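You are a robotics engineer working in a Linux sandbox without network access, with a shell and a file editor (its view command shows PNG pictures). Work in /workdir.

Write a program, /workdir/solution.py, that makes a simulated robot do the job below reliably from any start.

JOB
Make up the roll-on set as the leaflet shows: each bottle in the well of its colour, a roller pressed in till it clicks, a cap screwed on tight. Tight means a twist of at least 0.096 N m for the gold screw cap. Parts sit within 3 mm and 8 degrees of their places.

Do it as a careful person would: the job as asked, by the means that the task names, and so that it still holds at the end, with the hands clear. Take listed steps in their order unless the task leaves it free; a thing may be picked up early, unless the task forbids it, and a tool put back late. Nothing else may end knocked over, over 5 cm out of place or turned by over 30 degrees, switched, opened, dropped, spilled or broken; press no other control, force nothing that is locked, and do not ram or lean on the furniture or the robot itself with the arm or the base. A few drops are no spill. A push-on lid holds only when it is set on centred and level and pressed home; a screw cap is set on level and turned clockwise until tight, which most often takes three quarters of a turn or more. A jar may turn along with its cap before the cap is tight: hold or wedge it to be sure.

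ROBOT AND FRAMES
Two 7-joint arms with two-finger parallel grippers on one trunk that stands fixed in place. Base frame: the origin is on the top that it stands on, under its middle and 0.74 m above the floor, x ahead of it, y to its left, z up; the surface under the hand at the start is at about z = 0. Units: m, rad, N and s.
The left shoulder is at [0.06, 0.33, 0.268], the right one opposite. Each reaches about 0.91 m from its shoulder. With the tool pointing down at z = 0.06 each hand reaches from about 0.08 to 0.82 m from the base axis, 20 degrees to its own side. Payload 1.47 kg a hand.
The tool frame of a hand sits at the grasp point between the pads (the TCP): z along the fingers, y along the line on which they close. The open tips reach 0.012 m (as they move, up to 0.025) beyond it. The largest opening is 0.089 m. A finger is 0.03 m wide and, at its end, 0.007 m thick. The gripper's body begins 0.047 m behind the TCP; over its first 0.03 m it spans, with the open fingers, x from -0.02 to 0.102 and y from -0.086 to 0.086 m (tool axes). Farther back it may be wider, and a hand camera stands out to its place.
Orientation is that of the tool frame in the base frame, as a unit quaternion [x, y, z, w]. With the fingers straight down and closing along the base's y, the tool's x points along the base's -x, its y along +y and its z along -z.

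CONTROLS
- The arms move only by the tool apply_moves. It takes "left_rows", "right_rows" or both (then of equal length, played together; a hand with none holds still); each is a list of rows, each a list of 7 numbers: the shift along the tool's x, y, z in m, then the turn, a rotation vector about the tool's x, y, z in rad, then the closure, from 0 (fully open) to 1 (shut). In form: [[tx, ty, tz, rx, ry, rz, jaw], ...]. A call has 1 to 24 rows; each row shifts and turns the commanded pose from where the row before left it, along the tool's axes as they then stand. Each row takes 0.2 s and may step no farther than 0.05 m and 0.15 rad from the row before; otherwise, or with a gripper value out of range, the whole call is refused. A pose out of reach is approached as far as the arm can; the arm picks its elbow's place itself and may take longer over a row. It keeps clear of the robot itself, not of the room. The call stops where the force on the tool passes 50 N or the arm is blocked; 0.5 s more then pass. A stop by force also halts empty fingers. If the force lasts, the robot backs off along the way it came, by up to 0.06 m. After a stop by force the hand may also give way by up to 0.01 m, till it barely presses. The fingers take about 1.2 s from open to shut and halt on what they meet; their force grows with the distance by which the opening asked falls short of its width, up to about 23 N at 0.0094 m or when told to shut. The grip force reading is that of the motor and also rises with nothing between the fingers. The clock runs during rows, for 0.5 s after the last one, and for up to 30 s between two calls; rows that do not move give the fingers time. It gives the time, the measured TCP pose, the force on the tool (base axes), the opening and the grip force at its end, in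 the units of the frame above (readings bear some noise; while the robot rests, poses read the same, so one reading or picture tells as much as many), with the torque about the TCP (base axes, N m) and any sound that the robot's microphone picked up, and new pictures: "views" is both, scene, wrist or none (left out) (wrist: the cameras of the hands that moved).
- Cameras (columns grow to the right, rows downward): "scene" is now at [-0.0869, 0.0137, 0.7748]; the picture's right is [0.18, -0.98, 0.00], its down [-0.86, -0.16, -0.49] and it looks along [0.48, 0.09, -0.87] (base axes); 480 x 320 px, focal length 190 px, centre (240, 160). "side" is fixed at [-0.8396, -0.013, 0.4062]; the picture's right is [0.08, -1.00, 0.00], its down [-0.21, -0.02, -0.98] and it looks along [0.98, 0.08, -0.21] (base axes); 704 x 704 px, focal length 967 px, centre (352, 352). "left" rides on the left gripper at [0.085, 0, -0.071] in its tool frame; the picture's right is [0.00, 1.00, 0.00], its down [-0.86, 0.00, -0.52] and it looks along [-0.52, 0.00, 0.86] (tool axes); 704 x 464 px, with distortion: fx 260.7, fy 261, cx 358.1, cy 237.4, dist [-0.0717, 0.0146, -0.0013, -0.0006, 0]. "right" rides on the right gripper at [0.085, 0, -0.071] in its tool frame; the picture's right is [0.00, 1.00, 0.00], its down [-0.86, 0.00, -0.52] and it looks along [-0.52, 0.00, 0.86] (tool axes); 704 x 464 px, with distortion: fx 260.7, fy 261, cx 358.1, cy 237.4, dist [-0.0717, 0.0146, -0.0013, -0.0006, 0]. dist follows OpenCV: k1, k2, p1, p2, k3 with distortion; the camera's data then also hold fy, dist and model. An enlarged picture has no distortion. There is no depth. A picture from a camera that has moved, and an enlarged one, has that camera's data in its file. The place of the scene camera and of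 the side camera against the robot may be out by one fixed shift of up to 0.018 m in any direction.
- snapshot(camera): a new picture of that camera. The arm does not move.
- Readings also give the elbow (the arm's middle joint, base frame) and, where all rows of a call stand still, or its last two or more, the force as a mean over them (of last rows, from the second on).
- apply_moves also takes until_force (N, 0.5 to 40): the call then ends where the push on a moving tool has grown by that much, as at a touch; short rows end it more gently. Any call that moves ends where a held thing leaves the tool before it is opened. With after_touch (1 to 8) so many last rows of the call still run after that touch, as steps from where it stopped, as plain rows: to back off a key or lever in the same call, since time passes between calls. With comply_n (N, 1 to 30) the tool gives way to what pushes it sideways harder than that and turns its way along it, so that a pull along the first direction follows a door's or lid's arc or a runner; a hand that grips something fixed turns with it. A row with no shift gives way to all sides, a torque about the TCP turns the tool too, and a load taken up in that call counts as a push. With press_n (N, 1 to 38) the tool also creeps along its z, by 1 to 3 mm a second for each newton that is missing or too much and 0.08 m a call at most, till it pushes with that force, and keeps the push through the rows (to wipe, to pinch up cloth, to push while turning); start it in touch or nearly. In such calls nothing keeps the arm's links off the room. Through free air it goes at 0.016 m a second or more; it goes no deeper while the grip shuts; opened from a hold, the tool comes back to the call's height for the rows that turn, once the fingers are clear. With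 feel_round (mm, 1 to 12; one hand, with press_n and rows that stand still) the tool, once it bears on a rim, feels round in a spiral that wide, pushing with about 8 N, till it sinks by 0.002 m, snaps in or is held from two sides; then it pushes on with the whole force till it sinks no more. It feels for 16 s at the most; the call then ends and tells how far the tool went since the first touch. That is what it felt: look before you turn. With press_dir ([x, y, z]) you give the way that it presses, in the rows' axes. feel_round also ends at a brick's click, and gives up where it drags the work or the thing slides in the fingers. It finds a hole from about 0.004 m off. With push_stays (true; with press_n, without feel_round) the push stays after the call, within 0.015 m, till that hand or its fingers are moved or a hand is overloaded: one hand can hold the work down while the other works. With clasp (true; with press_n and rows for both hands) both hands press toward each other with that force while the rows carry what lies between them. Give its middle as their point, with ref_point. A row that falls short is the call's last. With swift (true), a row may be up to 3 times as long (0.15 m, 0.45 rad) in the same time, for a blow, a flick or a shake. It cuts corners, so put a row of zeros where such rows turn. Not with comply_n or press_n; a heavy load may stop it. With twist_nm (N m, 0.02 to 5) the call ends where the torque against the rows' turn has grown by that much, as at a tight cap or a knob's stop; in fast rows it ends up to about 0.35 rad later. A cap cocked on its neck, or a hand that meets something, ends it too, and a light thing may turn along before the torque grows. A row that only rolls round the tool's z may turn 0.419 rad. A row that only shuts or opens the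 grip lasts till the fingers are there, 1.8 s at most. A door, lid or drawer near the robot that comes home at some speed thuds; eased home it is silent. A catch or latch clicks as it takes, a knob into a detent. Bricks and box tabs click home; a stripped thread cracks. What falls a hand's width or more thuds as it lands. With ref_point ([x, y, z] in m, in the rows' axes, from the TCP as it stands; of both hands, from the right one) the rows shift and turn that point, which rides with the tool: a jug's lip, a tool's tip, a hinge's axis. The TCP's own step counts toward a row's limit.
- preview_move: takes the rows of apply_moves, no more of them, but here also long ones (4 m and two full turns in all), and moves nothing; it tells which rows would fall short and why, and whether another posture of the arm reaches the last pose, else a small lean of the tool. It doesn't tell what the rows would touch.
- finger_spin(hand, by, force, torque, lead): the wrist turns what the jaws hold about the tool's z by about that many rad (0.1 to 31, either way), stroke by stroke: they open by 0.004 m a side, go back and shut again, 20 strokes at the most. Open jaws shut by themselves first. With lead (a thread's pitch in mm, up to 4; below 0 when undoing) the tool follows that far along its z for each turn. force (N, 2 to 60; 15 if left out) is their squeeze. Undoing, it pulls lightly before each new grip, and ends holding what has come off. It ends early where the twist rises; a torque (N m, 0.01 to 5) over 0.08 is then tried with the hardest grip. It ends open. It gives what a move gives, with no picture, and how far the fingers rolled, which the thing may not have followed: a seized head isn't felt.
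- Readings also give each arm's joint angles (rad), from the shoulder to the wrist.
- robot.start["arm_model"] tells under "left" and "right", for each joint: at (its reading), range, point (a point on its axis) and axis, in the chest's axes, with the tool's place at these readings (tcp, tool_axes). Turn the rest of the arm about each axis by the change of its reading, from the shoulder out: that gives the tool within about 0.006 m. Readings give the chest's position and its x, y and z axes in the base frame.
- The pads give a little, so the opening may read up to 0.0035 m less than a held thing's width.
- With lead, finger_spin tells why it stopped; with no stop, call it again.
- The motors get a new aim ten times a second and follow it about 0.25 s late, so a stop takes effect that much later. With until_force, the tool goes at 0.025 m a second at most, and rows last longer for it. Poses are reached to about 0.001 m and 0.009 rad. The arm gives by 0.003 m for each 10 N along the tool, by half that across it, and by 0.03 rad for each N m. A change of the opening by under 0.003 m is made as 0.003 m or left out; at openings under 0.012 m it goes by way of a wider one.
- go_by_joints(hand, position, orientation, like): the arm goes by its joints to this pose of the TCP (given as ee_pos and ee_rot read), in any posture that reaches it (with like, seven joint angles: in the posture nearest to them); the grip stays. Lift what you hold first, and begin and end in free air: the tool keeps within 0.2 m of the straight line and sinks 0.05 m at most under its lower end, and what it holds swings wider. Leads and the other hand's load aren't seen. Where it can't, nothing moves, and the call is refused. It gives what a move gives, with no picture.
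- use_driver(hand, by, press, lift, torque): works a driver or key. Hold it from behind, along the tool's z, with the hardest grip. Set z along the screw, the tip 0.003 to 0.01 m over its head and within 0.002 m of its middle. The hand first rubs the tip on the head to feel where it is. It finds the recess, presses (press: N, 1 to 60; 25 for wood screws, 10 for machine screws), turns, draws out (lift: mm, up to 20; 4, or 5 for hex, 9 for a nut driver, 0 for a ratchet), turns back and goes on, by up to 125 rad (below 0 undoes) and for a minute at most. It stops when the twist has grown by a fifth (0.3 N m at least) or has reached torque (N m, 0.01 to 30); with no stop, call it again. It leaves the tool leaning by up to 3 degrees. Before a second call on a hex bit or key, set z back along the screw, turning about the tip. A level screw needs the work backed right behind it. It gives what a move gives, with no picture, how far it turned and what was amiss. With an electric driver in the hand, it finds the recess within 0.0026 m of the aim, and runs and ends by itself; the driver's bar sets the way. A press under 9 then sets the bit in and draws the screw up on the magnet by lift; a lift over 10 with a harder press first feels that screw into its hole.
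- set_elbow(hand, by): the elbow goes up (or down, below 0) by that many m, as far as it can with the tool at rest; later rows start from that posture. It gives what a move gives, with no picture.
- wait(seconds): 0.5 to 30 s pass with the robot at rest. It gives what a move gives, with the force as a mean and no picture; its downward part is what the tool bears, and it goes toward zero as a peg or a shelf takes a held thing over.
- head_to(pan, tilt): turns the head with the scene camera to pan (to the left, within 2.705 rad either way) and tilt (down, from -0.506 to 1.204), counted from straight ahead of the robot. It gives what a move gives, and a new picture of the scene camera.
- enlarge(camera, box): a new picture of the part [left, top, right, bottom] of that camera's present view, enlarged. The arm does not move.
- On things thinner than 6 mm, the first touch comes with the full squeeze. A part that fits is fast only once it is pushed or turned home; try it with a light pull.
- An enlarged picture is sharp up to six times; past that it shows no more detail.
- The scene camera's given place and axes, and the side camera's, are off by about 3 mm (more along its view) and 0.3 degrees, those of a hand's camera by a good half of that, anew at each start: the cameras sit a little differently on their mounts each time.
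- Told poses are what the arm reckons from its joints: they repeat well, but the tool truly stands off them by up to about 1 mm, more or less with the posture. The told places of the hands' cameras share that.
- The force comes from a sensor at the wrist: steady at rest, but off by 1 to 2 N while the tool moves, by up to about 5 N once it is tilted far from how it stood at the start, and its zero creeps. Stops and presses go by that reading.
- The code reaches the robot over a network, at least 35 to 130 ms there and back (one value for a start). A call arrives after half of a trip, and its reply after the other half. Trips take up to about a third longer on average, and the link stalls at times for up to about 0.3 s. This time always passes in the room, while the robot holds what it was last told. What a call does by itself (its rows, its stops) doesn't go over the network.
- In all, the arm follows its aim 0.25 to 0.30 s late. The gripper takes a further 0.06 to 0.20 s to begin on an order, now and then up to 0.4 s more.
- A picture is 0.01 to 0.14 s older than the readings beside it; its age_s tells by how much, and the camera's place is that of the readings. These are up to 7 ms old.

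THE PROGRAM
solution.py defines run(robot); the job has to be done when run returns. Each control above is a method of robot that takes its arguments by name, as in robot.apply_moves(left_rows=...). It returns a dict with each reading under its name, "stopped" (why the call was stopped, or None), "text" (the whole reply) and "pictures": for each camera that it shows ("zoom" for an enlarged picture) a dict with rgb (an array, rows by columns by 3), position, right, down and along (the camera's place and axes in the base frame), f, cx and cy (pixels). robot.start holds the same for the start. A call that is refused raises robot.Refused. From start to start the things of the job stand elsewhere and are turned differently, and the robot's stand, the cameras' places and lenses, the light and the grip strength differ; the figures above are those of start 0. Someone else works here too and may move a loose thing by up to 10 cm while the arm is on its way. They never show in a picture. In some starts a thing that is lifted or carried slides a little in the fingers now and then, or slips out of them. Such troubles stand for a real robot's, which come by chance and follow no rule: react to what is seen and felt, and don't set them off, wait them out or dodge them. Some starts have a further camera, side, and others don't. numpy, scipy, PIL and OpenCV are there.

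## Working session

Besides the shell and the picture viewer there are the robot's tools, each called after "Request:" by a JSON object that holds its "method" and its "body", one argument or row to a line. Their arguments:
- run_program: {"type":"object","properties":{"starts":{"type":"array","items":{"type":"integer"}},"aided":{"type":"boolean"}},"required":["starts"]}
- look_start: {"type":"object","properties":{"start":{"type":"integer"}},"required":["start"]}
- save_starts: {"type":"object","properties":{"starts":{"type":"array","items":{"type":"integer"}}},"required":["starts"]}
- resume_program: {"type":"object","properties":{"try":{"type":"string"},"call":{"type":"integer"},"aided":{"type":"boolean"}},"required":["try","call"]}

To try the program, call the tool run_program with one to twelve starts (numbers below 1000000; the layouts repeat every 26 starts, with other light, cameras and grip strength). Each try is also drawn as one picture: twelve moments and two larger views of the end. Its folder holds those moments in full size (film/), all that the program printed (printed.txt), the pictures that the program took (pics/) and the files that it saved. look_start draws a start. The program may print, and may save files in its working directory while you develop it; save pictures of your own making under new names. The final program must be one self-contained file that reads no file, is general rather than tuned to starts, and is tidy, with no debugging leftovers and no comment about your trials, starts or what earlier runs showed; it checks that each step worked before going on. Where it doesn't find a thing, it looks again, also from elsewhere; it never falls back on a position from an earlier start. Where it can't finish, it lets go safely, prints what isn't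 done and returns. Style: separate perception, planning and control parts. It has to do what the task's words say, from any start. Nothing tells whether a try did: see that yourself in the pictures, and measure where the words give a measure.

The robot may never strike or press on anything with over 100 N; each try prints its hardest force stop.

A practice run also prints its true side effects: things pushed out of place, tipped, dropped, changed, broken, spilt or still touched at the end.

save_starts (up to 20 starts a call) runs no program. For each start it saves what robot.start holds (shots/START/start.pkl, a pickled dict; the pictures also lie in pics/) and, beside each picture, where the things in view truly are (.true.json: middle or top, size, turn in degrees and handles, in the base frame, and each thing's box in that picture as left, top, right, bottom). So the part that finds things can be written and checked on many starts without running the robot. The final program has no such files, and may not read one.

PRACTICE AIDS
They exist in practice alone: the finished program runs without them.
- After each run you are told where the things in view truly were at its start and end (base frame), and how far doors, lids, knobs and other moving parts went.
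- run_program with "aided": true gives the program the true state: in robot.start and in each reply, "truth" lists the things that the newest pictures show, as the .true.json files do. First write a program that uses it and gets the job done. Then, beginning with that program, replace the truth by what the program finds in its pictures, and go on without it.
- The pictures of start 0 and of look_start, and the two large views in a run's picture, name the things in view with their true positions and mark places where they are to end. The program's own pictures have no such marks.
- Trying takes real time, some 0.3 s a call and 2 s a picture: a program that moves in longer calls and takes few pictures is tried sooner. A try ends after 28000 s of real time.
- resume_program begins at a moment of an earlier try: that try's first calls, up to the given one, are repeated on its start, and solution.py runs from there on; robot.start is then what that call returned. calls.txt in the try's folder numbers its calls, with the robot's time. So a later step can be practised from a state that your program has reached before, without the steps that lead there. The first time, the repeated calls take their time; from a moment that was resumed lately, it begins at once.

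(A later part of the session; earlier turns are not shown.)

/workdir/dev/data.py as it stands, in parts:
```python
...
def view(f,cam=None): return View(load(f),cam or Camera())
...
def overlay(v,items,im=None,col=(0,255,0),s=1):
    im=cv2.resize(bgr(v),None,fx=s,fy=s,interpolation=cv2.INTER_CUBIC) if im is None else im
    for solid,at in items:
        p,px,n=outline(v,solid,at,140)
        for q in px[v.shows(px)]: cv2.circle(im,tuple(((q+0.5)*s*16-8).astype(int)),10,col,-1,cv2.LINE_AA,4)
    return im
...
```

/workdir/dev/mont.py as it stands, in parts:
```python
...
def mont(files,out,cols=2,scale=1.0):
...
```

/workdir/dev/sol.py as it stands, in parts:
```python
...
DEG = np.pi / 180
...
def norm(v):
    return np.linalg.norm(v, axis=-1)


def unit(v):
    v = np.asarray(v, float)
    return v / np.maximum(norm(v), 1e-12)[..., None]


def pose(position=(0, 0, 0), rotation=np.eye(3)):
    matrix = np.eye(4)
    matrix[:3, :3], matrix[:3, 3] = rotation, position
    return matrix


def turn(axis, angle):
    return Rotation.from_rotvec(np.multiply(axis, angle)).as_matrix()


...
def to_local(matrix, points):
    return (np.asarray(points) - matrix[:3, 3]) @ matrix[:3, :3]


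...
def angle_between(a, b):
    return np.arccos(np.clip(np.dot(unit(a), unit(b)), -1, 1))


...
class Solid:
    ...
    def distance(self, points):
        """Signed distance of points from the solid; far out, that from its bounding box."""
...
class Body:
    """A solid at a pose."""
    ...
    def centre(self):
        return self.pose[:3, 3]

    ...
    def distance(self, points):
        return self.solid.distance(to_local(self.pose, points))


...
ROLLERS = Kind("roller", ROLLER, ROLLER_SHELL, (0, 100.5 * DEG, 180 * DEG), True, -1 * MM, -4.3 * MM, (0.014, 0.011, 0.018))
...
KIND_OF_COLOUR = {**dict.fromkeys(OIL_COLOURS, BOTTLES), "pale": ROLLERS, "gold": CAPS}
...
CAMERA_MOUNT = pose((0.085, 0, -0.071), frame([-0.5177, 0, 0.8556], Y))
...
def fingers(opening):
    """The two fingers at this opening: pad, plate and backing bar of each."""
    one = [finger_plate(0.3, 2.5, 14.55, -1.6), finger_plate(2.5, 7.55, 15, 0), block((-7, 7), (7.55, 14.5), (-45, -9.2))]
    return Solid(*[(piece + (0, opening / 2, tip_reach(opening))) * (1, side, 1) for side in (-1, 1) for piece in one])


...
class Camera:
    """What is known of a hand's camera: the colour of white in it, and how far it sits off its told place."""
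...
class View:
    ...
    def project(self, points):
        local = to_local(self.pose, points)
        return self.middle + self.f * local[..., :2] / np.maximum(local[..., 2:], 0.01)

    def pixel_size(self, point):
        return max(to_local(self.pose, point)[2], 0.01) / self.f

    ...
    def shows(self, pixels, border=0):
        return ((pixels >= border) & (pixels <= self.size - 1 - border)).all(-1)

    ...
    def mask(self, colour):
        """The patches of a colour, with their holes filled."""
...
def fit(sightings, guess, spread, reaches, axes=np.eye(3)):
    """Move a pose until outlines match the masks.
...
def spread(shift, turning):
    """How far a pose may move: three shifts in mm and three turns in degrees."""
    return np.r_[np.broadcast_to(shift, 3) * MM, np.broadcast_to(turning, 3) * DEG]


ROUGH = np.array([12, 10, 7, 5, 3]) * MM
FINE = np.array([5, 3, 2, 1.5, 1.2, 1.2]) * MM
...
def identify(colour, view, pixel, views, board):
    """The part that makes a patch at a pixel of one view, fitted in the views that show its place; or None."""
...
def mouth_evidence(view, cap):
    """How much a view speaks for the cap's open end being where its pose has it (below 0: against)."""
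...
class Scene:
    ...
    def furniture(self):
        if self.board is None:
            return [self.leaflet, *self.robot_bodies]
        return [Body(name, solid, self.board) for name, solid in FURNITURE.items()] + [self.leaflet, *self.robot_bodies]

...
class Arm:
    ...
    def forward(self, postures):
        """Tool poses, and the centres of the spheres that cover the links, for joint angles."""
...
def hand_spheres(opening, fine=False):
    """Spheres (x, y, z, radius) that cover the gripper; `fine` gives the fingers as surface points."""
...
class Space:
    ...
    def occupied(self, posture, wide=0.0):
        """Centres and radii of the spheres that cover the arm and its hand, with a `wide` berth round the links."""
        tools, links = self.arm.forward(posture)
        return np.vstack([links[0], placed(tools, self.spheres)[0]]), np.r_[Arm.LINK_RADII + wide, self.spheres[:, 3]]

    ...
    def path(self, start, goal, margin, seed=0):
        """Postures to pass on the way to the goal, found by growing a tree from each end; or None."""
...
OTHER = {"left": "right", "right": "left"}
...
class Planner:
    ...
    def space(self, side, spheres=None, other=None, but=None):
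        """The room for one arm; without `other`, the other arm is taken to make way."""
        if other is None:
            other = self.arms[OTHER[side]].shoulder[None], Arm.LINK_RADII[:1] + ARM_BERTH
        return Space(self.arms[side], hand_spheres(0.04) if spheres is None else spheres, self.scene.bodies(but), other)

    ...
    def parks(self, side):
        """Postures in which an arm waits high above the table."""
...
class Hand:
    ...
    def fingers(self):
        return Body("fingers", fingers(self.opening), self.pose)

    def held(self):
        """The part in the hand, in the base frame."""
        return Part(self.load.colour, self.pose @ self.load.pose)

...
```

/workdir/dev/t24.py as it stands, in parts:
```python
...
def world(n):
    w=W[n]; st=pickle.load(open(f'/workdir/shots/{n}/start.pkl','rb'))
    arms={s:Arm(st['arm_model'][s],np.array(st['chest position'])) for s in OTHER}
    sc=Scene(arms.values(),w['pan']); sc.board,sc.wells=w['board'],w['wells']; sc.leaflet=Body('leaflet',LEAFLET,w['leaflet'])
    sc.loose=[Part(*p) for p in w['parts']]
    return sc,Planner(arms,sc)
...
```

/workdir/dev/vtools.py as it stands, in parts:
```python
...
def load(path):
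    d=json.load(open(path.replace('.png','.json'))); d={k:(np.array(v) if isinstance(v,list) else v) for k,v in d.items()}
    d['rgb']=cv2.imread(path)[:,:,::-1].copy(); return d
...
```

```bash
cd /workdir/dev; export OMP_NUM_THREADS=1 OPENBLAS_NUM_THREADS=1; grep -h "blocked" ../runs/034_start*/trace.txt | cut -c1-250; cat > t30.py <<'E'
from t24 import *
import re
def detail(P,side,q,oq,opening=0.04):
    sp=P.space(side,hand_spheres(opening)); c,r=sp.occupied(q); oc,orr=P.space(OTHER[side]).occupied(oq); out={}
    for b in P.scene.furniture():
        d=b.distance(c[2:])-r[2:]
        if d.min()<0.08: out[b.name+('%+.0f'%np.sign(b.centre[1]) if 'foot' in b.name else '')]=(round(d.min()*1e3),int(d.argmin()+2))
    d=norm(c[:,None]-oc)-r[:,None]-orr; out['other']=(round(d.min()*1e3),[int(i) for i in np.unravel_index(d.argmin(),d.shape)])
    d=norm(c[10:,None]-c[:6])-r[10:,None]-r[:6]; i,j=np.unravel_index(d.argmin(),d.shape); out['self']=(round(d.min()*1e3),int(i+10),int(j))
    d=P.arms[side].foot.distance(c[6:])-r[6:]; out['own foot']=(round(d.min()*1e3),int(d.argmin()+6))
    return out
if __name__=='__main__':
    sc,P=world(1); q=np.array([1.442,-0.831,-0.59,2.922,-0.642,1.248,-2.087]); parkL=next(P.parks('left'))
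    print(detail(P,'right',q,parkL)); L=P.arms['right'].forward(q)[1][0]; print(L.round(3),to_local(sc.board,L).round(3))
    sc,P=world(2); print(detail(P,'left',np.array([1.143,0.051,-0.017,2.244,0.014,0.895,-0.279]),np.array([1.037,-0.667,-0.358,2.288,-0.222,1.489,-2.897])))
    sc,P=world(4); print(detail(P,'right',np.array([0.014,-0.363,0.993,2.669,-2.672,-0.876,-0.04]),parkL,0.027))
    for l in open('/workdir/runs/034_start4/trace.txt'):
        if 'blocked' in l:
            q=np.array(eval(re.findall(r'\[[^\[\]]*\]',l.split('->')[1])[1])); L=P.arms['right'].forward(q)[1][0]; print(q,detail(P,'right',q,parkL),L[3].round(3),L[7].round(3))
E
python t30.py
```

```text
701 1231.6 go_by_joints right {'position': [0.209, -0.2, 0.11], 'like': [1.589, -0.899, -0.694, 2.952, -0.736, 1.287, -1.982]} -> [0.222, -0.2033, 0.1203] [1.442, -0.831, -0.59, 2.922, -0.642, 1.248, -2.087] [-0.9, 0.3, -0.1] 0.0375 stopped (right ha
734 1286.8 go_by_joints right {'position': [0.209, -0.199, 0.11], 'like': [1.59, -0.896, -0.692, 2.952, -0.733, 1.285, -1.982]} -> [0.2198, -0.203, 0.1194] [1.443, -0.829, -0.579, 2.927, -0.639, 1.246, -2.087] [-0.7, 0.2, -0.2] 0.0375 stopped (right 
768 1341.2 go_by_joints right {'position': [0.209, -0.199, 0.11], 'like': [1.592, -0.897, -0.694, 2.951, -0.735, 1.286, -1.982]} -> [0.221, -0.2026, 0.1204] [1.499, -0.85, -0.637, 2.913, -0.672, 1.276, -2.058] [-0.7, 0.4, -0.2] 0.0375 stopped (right 
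773 1347.4 apply_moves right {'right_rows': [0.0, 0.0, -0.06, 0.0, 0.0, 0.0, 3, 0.44]} -> [0.2228, -0.1981, 0.1452] [1.497, -0.871, -0.578, 2.861, -0.614, 1.349, -2.061] [1.2, 2.2, 2.2] 0.0495 stopped in row 3 (right hand): the arm was blocked (forea
800 1397.3 go_by_joints right {'position': [0.209, -0.2, 0.11], 'like': [1.591, -0.9, -0.697, 2.952, -0.737, 1.289, -1.982]} -> [0.2218, -0.203, 0.1216] [1.436, -0.831, -0.578, 2.92, -0.635, 1.25, -2.091] [-0.9, 0.4, -0.3] 0.0375 stopped (right hand)
1164 2067.5 go_by_joints right {'position': [0.223, -0.216, 0.16], 'like': [1.304, -1.236, -0.643, 2.943, -0.614, 1.397, -1.542]} -> [0.2233, -0.2173, 0.1586] [1.223, -1.185, -0.583, 2.955, -0.557, 1.347, -1.604] [-0.5, 0.2, -0.4] 0.0384 stopped (rig
1558 2328.1 go_by_joints right {'position': [0.21, -0.225, 0.12], 'like': [1.559, -0.436, -0.727, 2.701, 2.749, -0.811, 1.938]} -> [0.2922, -0.0845, 0.3087] [1.33, -1.059, -0.552, 2.704, 2.793, -0.278, 2.395] [-1.3, 0.6, 0.2] 0.0253 stopped (right ha
1559 2337.1 go_by_joints right {'position': [0.385, -0.065, 0.445], 'like': [1.255, -0.96, -0.502, 2.6, 2.041, 0.164, 1.071]} -> [0.2962, -0.079, 0.311] [1.361, -1.019, -0.548, 2.669, 2.763, -0.291, 2.367] [-1.6, 0.9, 1.0] 0.0253 stopped (right hand)
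1560 2345.1 go_by_joints right {'position': [0.386, -0.056, 0.448], 'like': [1.278, -0.93, -0.499, 2.573, 2.018, 0.154, 1.05]} -> [0.2889, -0.0717, 0.3098] [1.34, -0.997, -0.501, 2.681, 2.787, -0.269, 2.381] [-1.5, 1.0, 0.8] 0.0253 stopped (right han
1565 2351.6 go_by_joints right {'position': [0.345, 0.003, 0.444], 'like': [1.354, -0.825, -0.406, 2.533, 2.081, 0.138, 1.52]} -> [0.3133, -0.0647, 0.33] [1.426, -0.942, -0.532, 2.583, 2.656, -0.304, 2.274] [-1.9, 0.7, 0.9] 0.0253 stopped (right hand
1568 2354.4 go_by_joints right {'position': [0.353, 0.016, 0.465], 'like': [1.419, -0.784, -0.429, 2.459, 1.983, 0.112, 1.44]} -> [0.3063, -0.0583, 0.3285] [1.405, -0.918, -0.487, 2.592, 2.672, -0.29, 2.285] [-1.4, 0.5, 0.9] 0.0253 stopped (right han
1572 2366.7 go_by_joints right {'position': [0.379, -0.028, 0.464], 'like': [1.311, -0.856, -0.455, 2.516, 1.95, 0.155, 0.988]} -> [0.3094, -0.0504, 0.336] [1.443, -0.88, -0.485, 2.545, 2.642, -0.316, 2.258] [-1.6, 1.0, 0.7] 0.0253 stopped (right han
1574 2372.6 go_by_joints right {'position': [0.235, 0.057, 0.441], 'like': [1.545, -0.878, -0.368, 2.626, 1.464, 0.236, 2.098]} -> [0.3205, 0.0041, 0.4081] [1.508, -0.883, -0.417, 2.599, 1.871, -0.052, 2.314] [-1.6, 1.1, 0.7] 0.0253 stopped (right ha
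{'back wall': (52, 3), 'shelf brackets': (72, 3), 'leaflet': (40, 18), 'arm foot-1': (46, 2), 'other': (343, [8, 26]), 'self': (43, 20, 0), 'own foot': (48, 6)}
[[ 0.06  -0.33   0.268]
 [ 0.05  -0.412  0.343]
 [ 0.054 -0.466  0.415]
 [ 0.065 -0.519  0.498]
 [ 0.133 -0.416  0.505]
 [ 0.151 -0.349  0.462]
 [ 0.17  -0.282  0.419]
 [ 0.189 -0.214  0.376]
 [ 0.204 -0.151  0.353]
 [ 0.21  -0.158  0.297]] [[-0.525 -0.129  0.268]
 [-0.591 -0.179  0.343]
 [-0.626 -0.221  0.415]
 [-0.656 -0.266  0.498]
 [-0.536 -0.241  0.505]
 [-0.475 -0.207  0.462]
 [-0.413 -0.173  0.419]
 [-0.352 -0.138  0.376]
 [-0.297 -0.105  0.353]
 [-0.298 -0.114  0.297]]
{'arm foot+1': (71, 2), 'other': (16, [8, 27]), 'self': (206, 17, 5), 'own foot': (204, 6)}
{'board': (73, 29), 'mast': (77, 15), 'arm foot-1': (46, 20), 'other': (289, [7, 26]), 'self': (30, 20, 0), 'own foot': (46, 20)}
[ 1.33  -1.059 -0.552  2.704  2.793 -0.278  2.395] {'back wall': (42, 3), 'arm foot-1': (45, 2), 'other': (280, [33, 26]), 'self': (103, 16, 0), 'own foot': (63, 8)} [ 0.031 -0.563  0.45 ] [ 0.22  -0.268  0.474]
[ 1.361 -1.019 -0.548  2.669  2.763 -0.291  2.367] {'back wall': (40, 3), 'shelf brackets': (75, 4), 'arm foot-1': (45, 2), 'other': (273, [33, 26]), 'self': (112, 16, 0), 'own foot': (72, 8)} [ 0.04  -0.557  0.46 ] [ 0.223 -0.258  0.482]
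[ 1.34  -0.997 -0.501  2.681  2.787 -0.269  2.381] {'back wall': (48, 3), 'shelf brackets': (72, 4), 'arm foot-1': (44, 2), 'other': (267, [33, 26]), 'self': (110, 16, 0), 'own foot': (66, 8)} [ 0.034 -0.551  0.466] [ 0.214 -0.25   0.481]
[ 1.426 -0.942 -0.532  2.583  2.656 -0.304  2.274] {'back wall': (39, 3), 'shelf brackets': (57, 4), 'arm foot-1': (45, 2), 'other': (251, [33, 26]), 'self': (139, 16, 0), 'own foot': (97, 8)} [ 0.056 -0.542  0.477] [ 0.227 -0.237  0.502]
[ 1.405 -0.918 -0.487  2.592  2.672 -0.29   2.285] {'back wall': (47, 3), 'shelf brackets': (55, 4), 'arm foot-1': (45, 2), 'other': (245, [33, 26]), 'self': (137, 16, 0), 'own foot': (92, 8)} [ 0.05  -0.536  0.483] [ 0.218 -0.228  0.502]
[ 1.443 -0.88  -0.485  2.545  2.642 -0.316  2.258] {'back wall': (47, 3), 'shelf brackets': (47, 4), 'arm foot-1': (45, 2), 'other': (235, [33, 26]), 'self': (149, 16, 0), 'own foot': (105, 8)} [ 0.059 -0.528  0.49 ] [ 0.22  -0.216  0.512]
[ 1.508 -0.883 -0.417  2.599  1.871 -0.052  2.314] {'back wall': (41, 3), 'shelf brackets': (53, 4), 'arm foot-1': (45, 2), 'other': (181, [33, 26]), 'self': (195, 17, 5), 'own foot': (135, 8)} [ 0.069 -0.527  0.491] [ 0.188 -0.197  0.502]
```

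View /workdir/runs/034_start1/film.png

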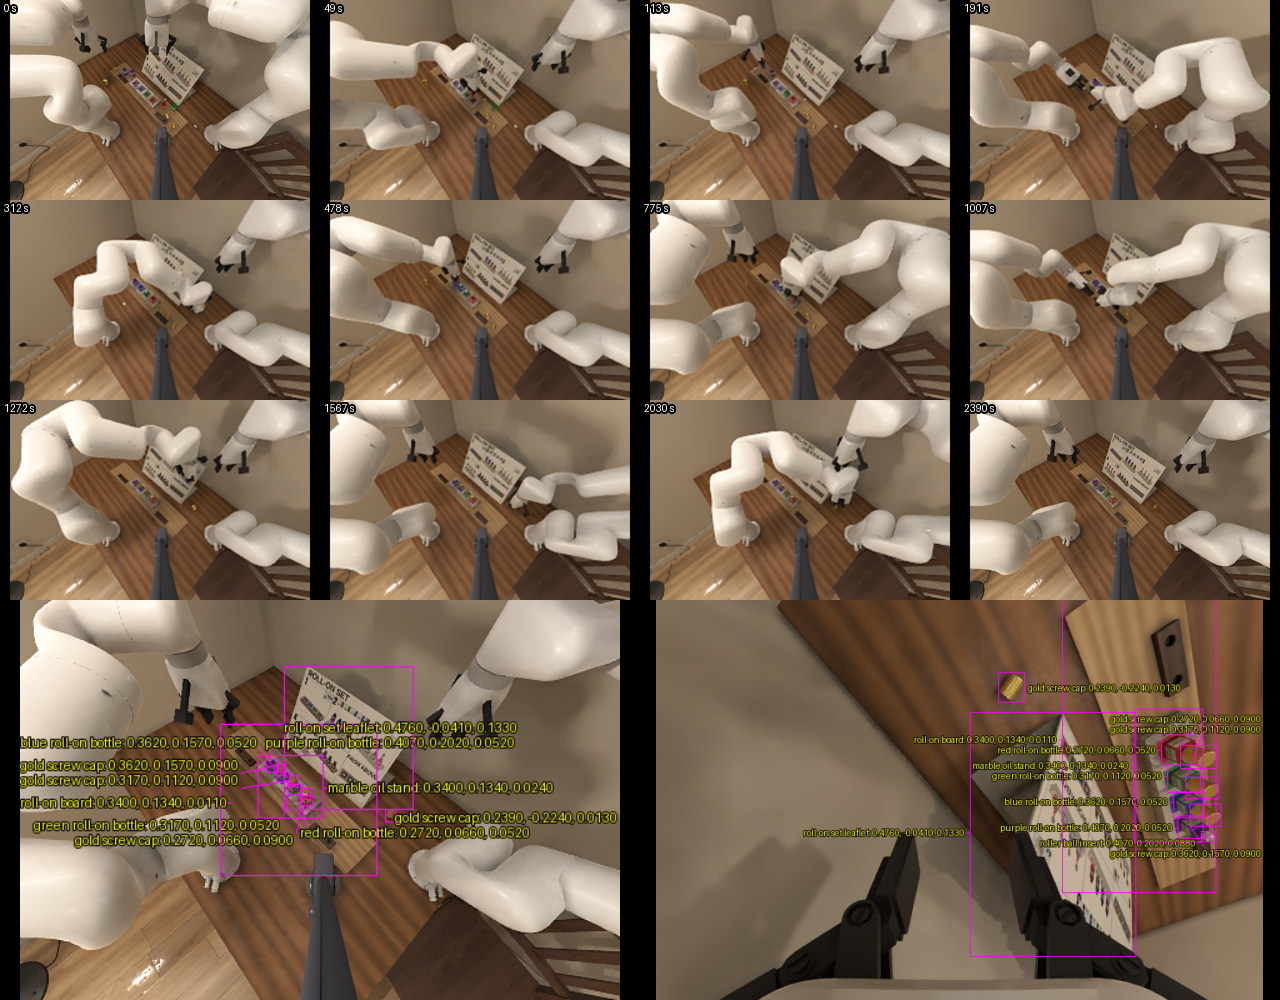

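```bash
cd /workdir/dev; export OMP_NUM_THREADS=1 OPENBLAS_NUM_THREADS=1; cat vtools.py | head -30; cat mont.py; cat > held.py <<'E'
from data import *
import os
def cases(d):
    d='/workdir/runs/'+d
    H=pickle.load(open(d+'/held.pkl','rb')); files=sorted(glob.glob(d+'/pics/*_zoom.json'),key=lambda f:int(os.path.basename(f).split('_')[0]))
    J=[json.load(open(f)) for f in files]; k=0; out=[]
    for h in H:
        own=[s for s in OTHER if np.allclose(h['poses'][s],h['tool'])][0]
        passing=norm(h['poses']['left'][:3,3]-h['poses']['right'][:3,3])<0.15
        s=OTHER[own] if passing else own; eye=(h['poses'][s]@CAMERA_MOUNT)[:3,3]
        while norm(np.array(J[k]['position'])-eye)>0.0015: k+=1
        v=view(files[k][:-4]+'png',Camera(*h['cams'][s])); v.file=files[k]; k+=1
        v.screens=[Body('f',fingers(h['openings'][x]),h['poses'][x]) for x in ([own,s] if passing else [own])]
        h['view']=v; h['passing']=passing; h['all']=(out[-1]['all'] if h['views']==2 else [])+[v]; h['run']=d.split('/')[-1]; out.append(h)
    return out
E
cat > t31.py <<'E'
from held import *
ims=[]
for d in ('034_start0','034_start1','034_start2','034_start4'):
    for h in cases(d):
        if h['colour']!='pale' or not h['passing']: continue
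        v=h['view']; sight=[(v,'grey',ROLLERS.shell)]; f=fit(sight,h['pose'],spread((2.5, 1.5, 2.5), (1, 6, 1)),np.r_[ROUGH[2:],FINE],h['tool'][:3,:3])
        f2=fit([(v,'pale',ROLLERS.shell)],h['pose'],spread((2.5, 1.5, 2.5), (1, 6, 1)),np.r_[ROUGH[2:],FINE],h['tool'][:3,:3])
        print(d,h['n'],h['views'],np.round(f.shares,2),np.round(f2.shares,2))
        if f.share<0.5:
            im=overlay(v,[(ROLLERS.shell,h['pose'])]); m=cv2.cvtColor(v.mask('grey'),cv2.COLOR_GRAY2BGR); m[...,2]=v.mask('pale')
            ims+=[im,m]
ims=[cv2.resize(i,None,fx=0.5,fy=0.5) for i in ims][:16]
while len(ims)%4: ims.append(ims[0]*0)
cv2.imwrite('m1.png',np.vstack([np.hstack(ims[i:i+4]) for i in range(0,len(ims),4)]))
E
python t31.py
```

```text
import numpy as np, json, cv2
np.set_printoptions(precision=4,suppress=True,linewidth=200)
def load(path):
    d=json.load(open(path.replace('.png','.json'))); d={k:(np.array(v) if isinstance(v,list) else v) for k,v in d.items()}
    d['rgb']=cv2.imread(path)[:,:,::-1].copy(); return d
def Kd(p): return np.array([[p['f'],0,p['cx']],[0,p.get('fy',p['f']),p['cy']],[0,0,1.]]), np.array(p.get('dist',np.zeros(5)),float)
def ray(p,uv):
    K,D=Kd(p); n=cv2.undistortPoints(np.array(uv,float).reshape(-1,1,2),K,D).reshape(-1,2)
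    d=n[:,:1]*p['right']+n[:,1:]*p['down']+p['along']; return d/np.linalg.norm(d,axis=1,keepdims=True)
def plane(p,uv,z):
    d=ray(p,uv); return p['position']+d*((z-p['position'][2])/d[:,2:])
def proj(p,X):
    K,D=Kd(p); c=(np.array(X,float).reshape(-1,3)-p['position'])@np.array([p['right'],p['down'],p['along']]).T
    uv=cv2.projectPoints(c,np.zeros(3),np.zeros(3),K,D)[0].reshape(-1,2)
    uv[(c[:,2]<0.02)|(np.hypot(c[:,0],c[:,1])>2*c[:,2])]=np.nan; return uv
def tri(*a):
    A=np.zeros((3,3));b=np.zeros(3)
    for p,uv in a:
        d=ray(p,uv)[0]; M=np.eye(3)-np.outer(d,d); A+=M;b+=M@p['position']
    X=np.linalg.solve(A,b); return X,[np.linalg.norm(proj(p,X)[0]-uv).round(1) for p,uv in a]
def boxlines(c,h,R=np.eye(3)):
    import itertools
    V=[np.array(s) for s in itertools.product((-1,1),repeat=3)]
    return [np.linspace(c+R@(a*h),c+R@(b*h),12) for a in V for b in V if np.abs(a-b).sum()==2 and (a<=b).all()]
def cyllines(c,r,z0,z1):
    a=np.linspace(0,2*np.pi,40); return [np.c_[c[0]+r*np.cos(a),c[1]+r*np.sin(a),a*0+z] for z in (z0,z1)]
def draw(p,lines,im=None,col=(0,255,0),s=1):
    if im is None: im=cv2.resize(p['rgb'][:,:,::-1],None,fx=s,fy=s,interpolation=cv2.INTER_CUBIC)
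    for L in lines:
        uv=proj(p,L)*s-0.5
import sys,cv2,numpy as np
def mont(files,out,cols=2,scale=1.0):
    ims=[cv2.imread(f) if isinstance(f,str) else f for f in files]
    ims=[cv2.resize(i,None,fx=scale,fy=scale,interpolation=cv2.INTER_AREA if scale<1 else cv2.INTER_CUBIC) for i in ims]
    h=max(i.shape[0] for i in ims);w=max(i.shape[1] for i in ims)
    rows=(len(ims)+cols-1)//cols
    M=np.zeros((rows*h,cols*w,3),np.uint8)
    for k,i in enumerate(ims):
        M[k//cols*h:k//cols*h+i.shape[0],k%cols*w:k%cols*w+i.shape[1]]=i
    cv2.imwrite(out,M)
if __name__=='__main__':
    mont(sys.argv[4:],sys.argv[1],int(sys.argv[2]),float(sys.argv[3]))
034_start0 161 1 [0.68] [0.78]
034_start0 163 2 [0.48] [0.61]
034_start0 195 1 [0.41] [0.67]
034_start0 245 1 [0.63] [0.73]
034_start0 247 2 [0.63] [0.88]
034_start0 283 1 [0.64] [0.71]
034_start0 285 2 [0.65] [0.92]
034_start0 346 1 [0.49] [0.99]
034_start0 348 2 [0.82] [0.99]
034_start1 144 1 [0.58] [0.76]
034_start1 146 2 [0.36] [0.6]
034_start1 206 1 [0.64] [0.99]
034_start1 208 2 [0.82] [0.99]
034_start1 276 1 [0.62] [0.99]
034_start1 278 2 [0.78] [0.99]
034_start1 336 1 [0.51] [0.99]
034_start1 338 2 [0.79] [0.99]
034_start1 393 1 [0.56] [0.75]
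034_start1 395 2 [0.37] [0.68]
034_start1 441 1 [0.59] [0.71]
034_start1 443 2 [0.63] [0.95]
034_start2 179 1 [0.58] [0.69]
034_start2 181 2 [0.43] [0.56]
034_start2 235 1 [0.54] [0.84]
034_start2 237 2 [0.82] [0.94]
034_start2 267 1 [0.59] [0.75]
034_start2 269 2 [0.49] [0.58]
034_start2 308 1 [0.6] [0.72]
034_start2 310 2 [0.46] [0.57]
034_start2 369 1 [0.62] [0.71]
034_start2 371 2 [0.6] [0.76]
034_start4 153 1 [0.58] [0.7]
034_start4 155 2 [0.41] [0.57]
034_start4 275 1 [0.38] [0.41]
034_start4 371 1 [0.23] [0.38]
034_start4 477 1 [0.64] [0.7]
034_start4 479 2 [0.69] [0.8]
034_start4 510 1 [0.63] [0.72]
034_start4 512 2 [0.61] [0.85]
034_start4 548 1 [0.64] [0.75]
034_start4 550 2 [0.74] [0.86]
```

View /workdir/dev/m1.png

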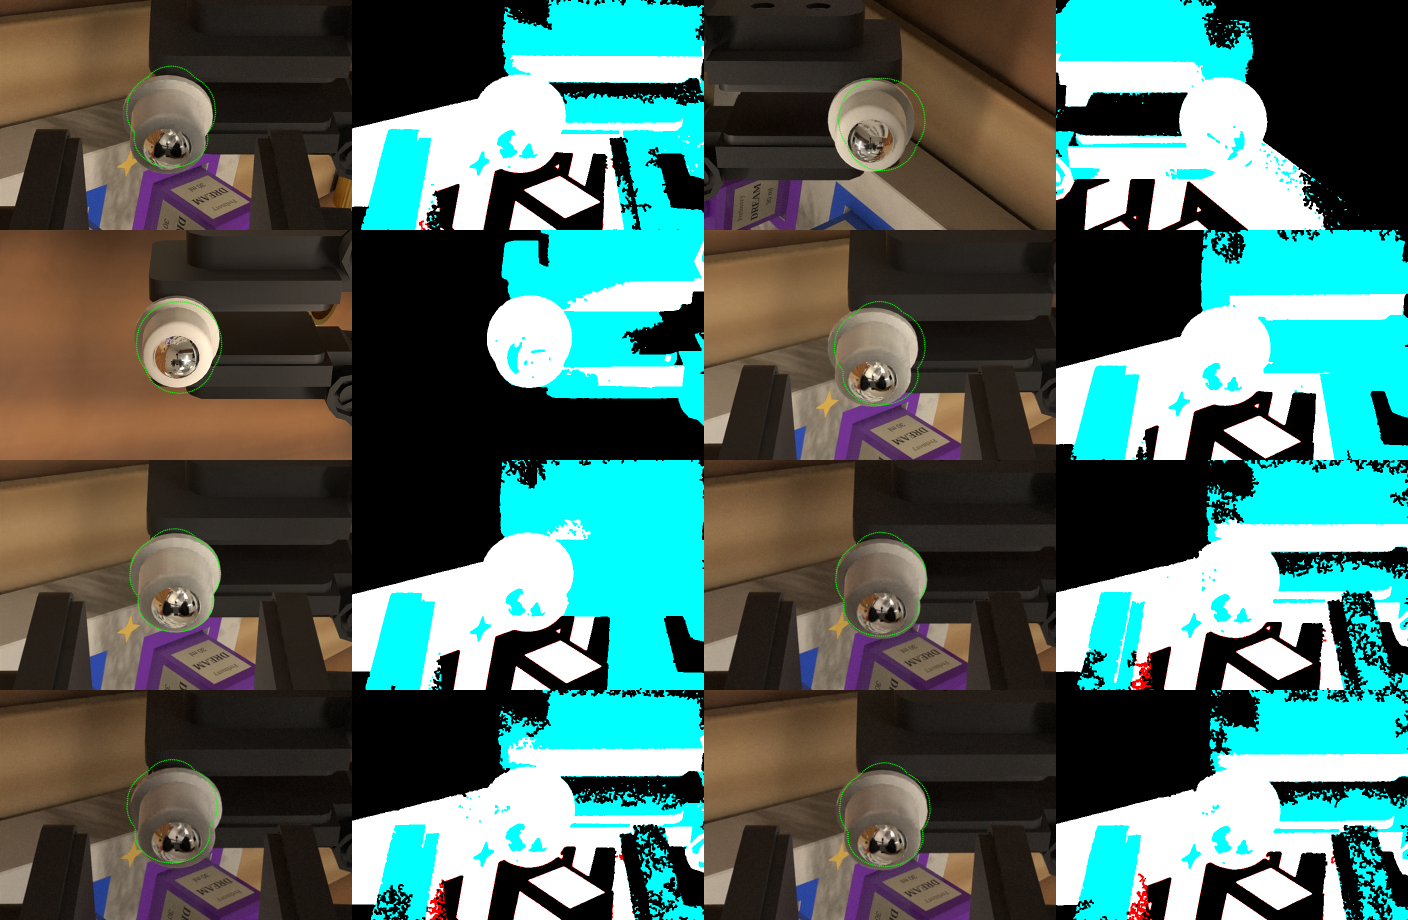

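```bash
cd /workdir/dev; export OMP_NUM_THREADS=1 OPENBLAS_NUM_THREADS=1; cat > t32.py <<'E'
from held import *
import collections
E=collections.defaultdict(list)
for d in sys.argv[1:]:
    for h in cases(d):
        t=h['truth']; A=h['tool'][:3,:3]
        if t is None or h['passing'] and h['views']==1: continue
        kind=KIND_OF_COLOUR[h['colour']]; true=np.array(t['centre'])+0.0015*Z; c=h['pose'][:3,3]
        e0=(true-c)@A*1e3; dt=t['tilt']-angle_between(h['pose'][:3,2],Z)/DEG
        row=[e0]
        for col in ((h['colour'],) if kind is not ROLLERS else ('pale','grey')):
            f=fit([(v,col,kind.shell) for v in h['all']],h['pose'],spread((2.5, 1.5, 2.5), (1, 6, 1)) if h['passing'] else spread((0.5, 0.3, 2), (0.5, 1, 0.5)),np.r_[ROUGH[2:],FINE],A)
            row.append(np.r_[(true-f.pose[:3,3])@A*1e3,f.share])
        E[kind.name,h['passing']].append(np.concatenate(row))
        if norm(e0)>2.5 or abs(dt)>2.5: print(d,h['n'],h['colour'],h['passing'],[r.round(1) for r in row],'dtilt %.0f'%dt)
for k,v in E.items(): v=np.array(v); print(k,len(v),'\n mean',v.mean(0).round(1),'\n sd  ',v.std(0).round(1))
E
python t32.py 034_start0 034_start1 034_start2 034_start4
```

```text
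034_start0 108 blue False [array([-0.5, -1. , -2.5]), array([-0.5, -0.8, -2.1,  0.7])] dtilt -0
034_start0 163 pale True [array([-2.4, -0.8,  1.2]), array([ 0.2, -0. ,  0.6,  0.7]), array([ 0. , -0.1,  0.6,  0.6])] dtilt 0
034_start0 459 gold False [array([ 0.4,  0.2, -3. ]), array([ 0.1,  0.4, -2.2,  0.6])] dtilt 1
034_start0 597 gold False [array([ 1.4,  0.6, -2. ]), array([ 1.2,  0.9, -1.2,  0.7])] dtilt 1
034_start1 89 green False [array([ 0.9, -0.2,  5.6]), array([ 0.8, -0.5,  6.2,  0.4])] dtilt -0
034_start1 486 gold False [array([ 1.5, -0.3, -2.3]), array([ 1.2, -0.1, -2.5,  0.8])] dtilt -0
034_start1 622 gold False [array([ 1.4, -0.6, -3.2]), array([ 1.1, -0.7, -2.8,  0.7])] dtilt 1
034_start2 269 pale True [array([-2.4, -0.5, -1.6]), array([-0.3,  0. , -0.7,  0.7]), array([-0.5, -0.1, -0.7,  0.5])] dtilt 0
034_start2 413 gold False [array([ 0.7,  0.1, -2.5]), array([ 0.6,  0.4, -1.9,  0.8])] dtilt 1
034_start2 584 gold False [array([-0.3, -0.4, -2.6]), array([-0.1, -0.2, -1.4,  0.7])] dtilt -0
034_start4 207 pale False [array([ 0.6, -0.6, -1.6]), array([ 0.3, -0.7, -2.2,  0.3]), array([ 0.3, -0.5, -2.4,  0.5])] dtilt 179
('bottle', np.True_) 4 
 mean [-0.3  0.4 -1.1 -0.6  0.1 -0.7  0.9] 
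 sd   [0.5 0.4 0.3 0.1 0.9 0.3 0. ]
('bottle', np.False_) 16 
 mean [-0.5 -0.2 -0.9 -0.4 -0.1 -0.8  0.7] 
 sd   [0.7 0.4 1.8 0.6 0.4 1.9 0.1]
('roller', np.True_) 19 
 mean [-1.  -0.1 -0.8  0.1  0.4 -0.5  0.8  0.   0.3 -0.5  0.6] 
 sd   [0.8 0.4 0.6 0.4 0.4 0.6 0.1 0.4 0.5 0.6 0.1]
('roller', np.False_) 16 
 mean [-0.2 -0.1 -0.6 -0.4  0.  -0.6  0.7 -0.4  0.1 -0.6  0.6] 
 sd   [0.7 0.4 0.9 0.6 0.4 0.7 0.1 0.6 0.4 0.8 0.1]
('cap', np.True_) 13 
 mean [-0.9 -0.3 -0.8 -1.8 -0.7 -0.1  0.9] 
 sd   [0.5 0.5 0.5 0.3 0.5 0.9 0. ]
('cap', np.False_) 20 
 mean [ 0.2 -0.1 -2.   0.1 -0.  -1.6  0.7] 
 sd   [0.8 0.4 0.5 0.6 0.4 0.6 0.1]
```

```bash
cd /workdir/dev; export OMP_NUM_THREADS=1 OPENBLAS_NUM_THREADS=1; cat > t33.py <<'E'
from held import *
d='/workdir/runs/034_start1'
files=sorted(glob.glob(d+'/pics/*_zoom.json'),key=lambda f:int(os.path.basename(f).split('_')[0]))
H=pickle.load(open(d+'/held.pkl','rb')); cam=Camera(*H[0]['cams']['left'])
c=np.array([0.2365,-0.218,0.013]); ims=[]; seen=[]
for f in files:
    j=json.load(open(f)); n=int(os.path.basename(f).split('_')[0])
    p=np.array(j['position'])
    if norm(p-c)<0.25 and all(norm(p-q)>0.02 for q in seen):
        v=view(f[:-4]+'png',cam)
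        if not v.shows(v.project(c),50): continue
        seen.append(p); part=identify('gold',v,v.project(c),[v],pose((0.339,0.134,0),turn(Z,45*DEG)))
        print(n,p,part and (part.centre,part.axis,mouth_evidence(v,part.pose),unit(to_local(part.pose,v.eye))[2])); ims.append(bgr(v))
d='/workdir/runs/034_start4'
files=sorted(glob.glob(d+'/pics/*_zoom.json'),key=lambda f:int(os.path.basename(f).split('_')[0])); c=np.array([0.269,0.196,0.012]); seen=[]; r=[]
for f in files[:140]:
    v=view(f[:-4]+'png',cam)
    if v.shows(v.project(c),120) and all(norm(v.eye-q)>0.02 for q in seen) and v.f>900:
        seen.append(v.eye); x,y=v.project(c).astype(int); h=int(0.025/v.pixel_size(c)); r.append(cv2.resize(bgr(v)[max(y-h,0):y+h,max(x-h,0):x+h],(464,464))); print(f,v.eye)
mont(ims[:4]+r[:4],'m1.png',4,0.5)
E
python t33.py
```

```text
303 [ 0.195  -0.1468  0.1954] None
756 [ 0.2494 -0.2543  0.1973] (array([ 0.2364, -0.2177,  0.013 ]), array([0.9438, 0.3305, 0.0001]), np.float64(4.302028593873735e-05), np.float64(-0.008814123959954867))
898 [ 0.1227 -0.2104  0.178 ] (array([ 0.2383, -0.2162,  0.0131]), array([-0.9436, -0.3312,  0.0006]), np.float64(0.2770834619619981), np.float64(0.5263871787591318))
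901 [ 0.1599 -0.2459  0.1829] (array([ 0.2392, -0.2158,  0.0131]), array([-0.9423, -0.3348,  0.0008]), np.float64(0.1937692140435662), np.float64(0.4401922466872471))
1027 [ 0.1442 -0.2631  0.1819] (array([ 0.244 , -0.2233,  0.0131]), array([-0.9332, -0.3594,  0.0006]), np.float64(0.28241668853647894), np.float64(0.5314289120253799))
1068 [ 0.1456 -0.1814  0.1814] (array([ 0.2439, -0.225 ,  0.0131]), array([-0.9145,  0.4047,  0.0004]), np.float64(0.28376865682167285), np.float64(0.5326994056892431))
/workdir/runs/034_start4/pics/025_zoom.json [0.1237 0.0989 0.3908]
/workdir/runs/034_start4/pics/040_zoom.json [0.5524 0.1604 0.3906]
/workdir/runs/034_start4/pics/049_zoom.json [ 0.3274 -0.0665  0.3902]
/workdir/runs/034_start4/pics/230_zoom.json [0.3302 0.1413 0.1868]
/workdir/runs/034_start4/pics/237_zoom.json [0.3739 0.052  0.2329]
```

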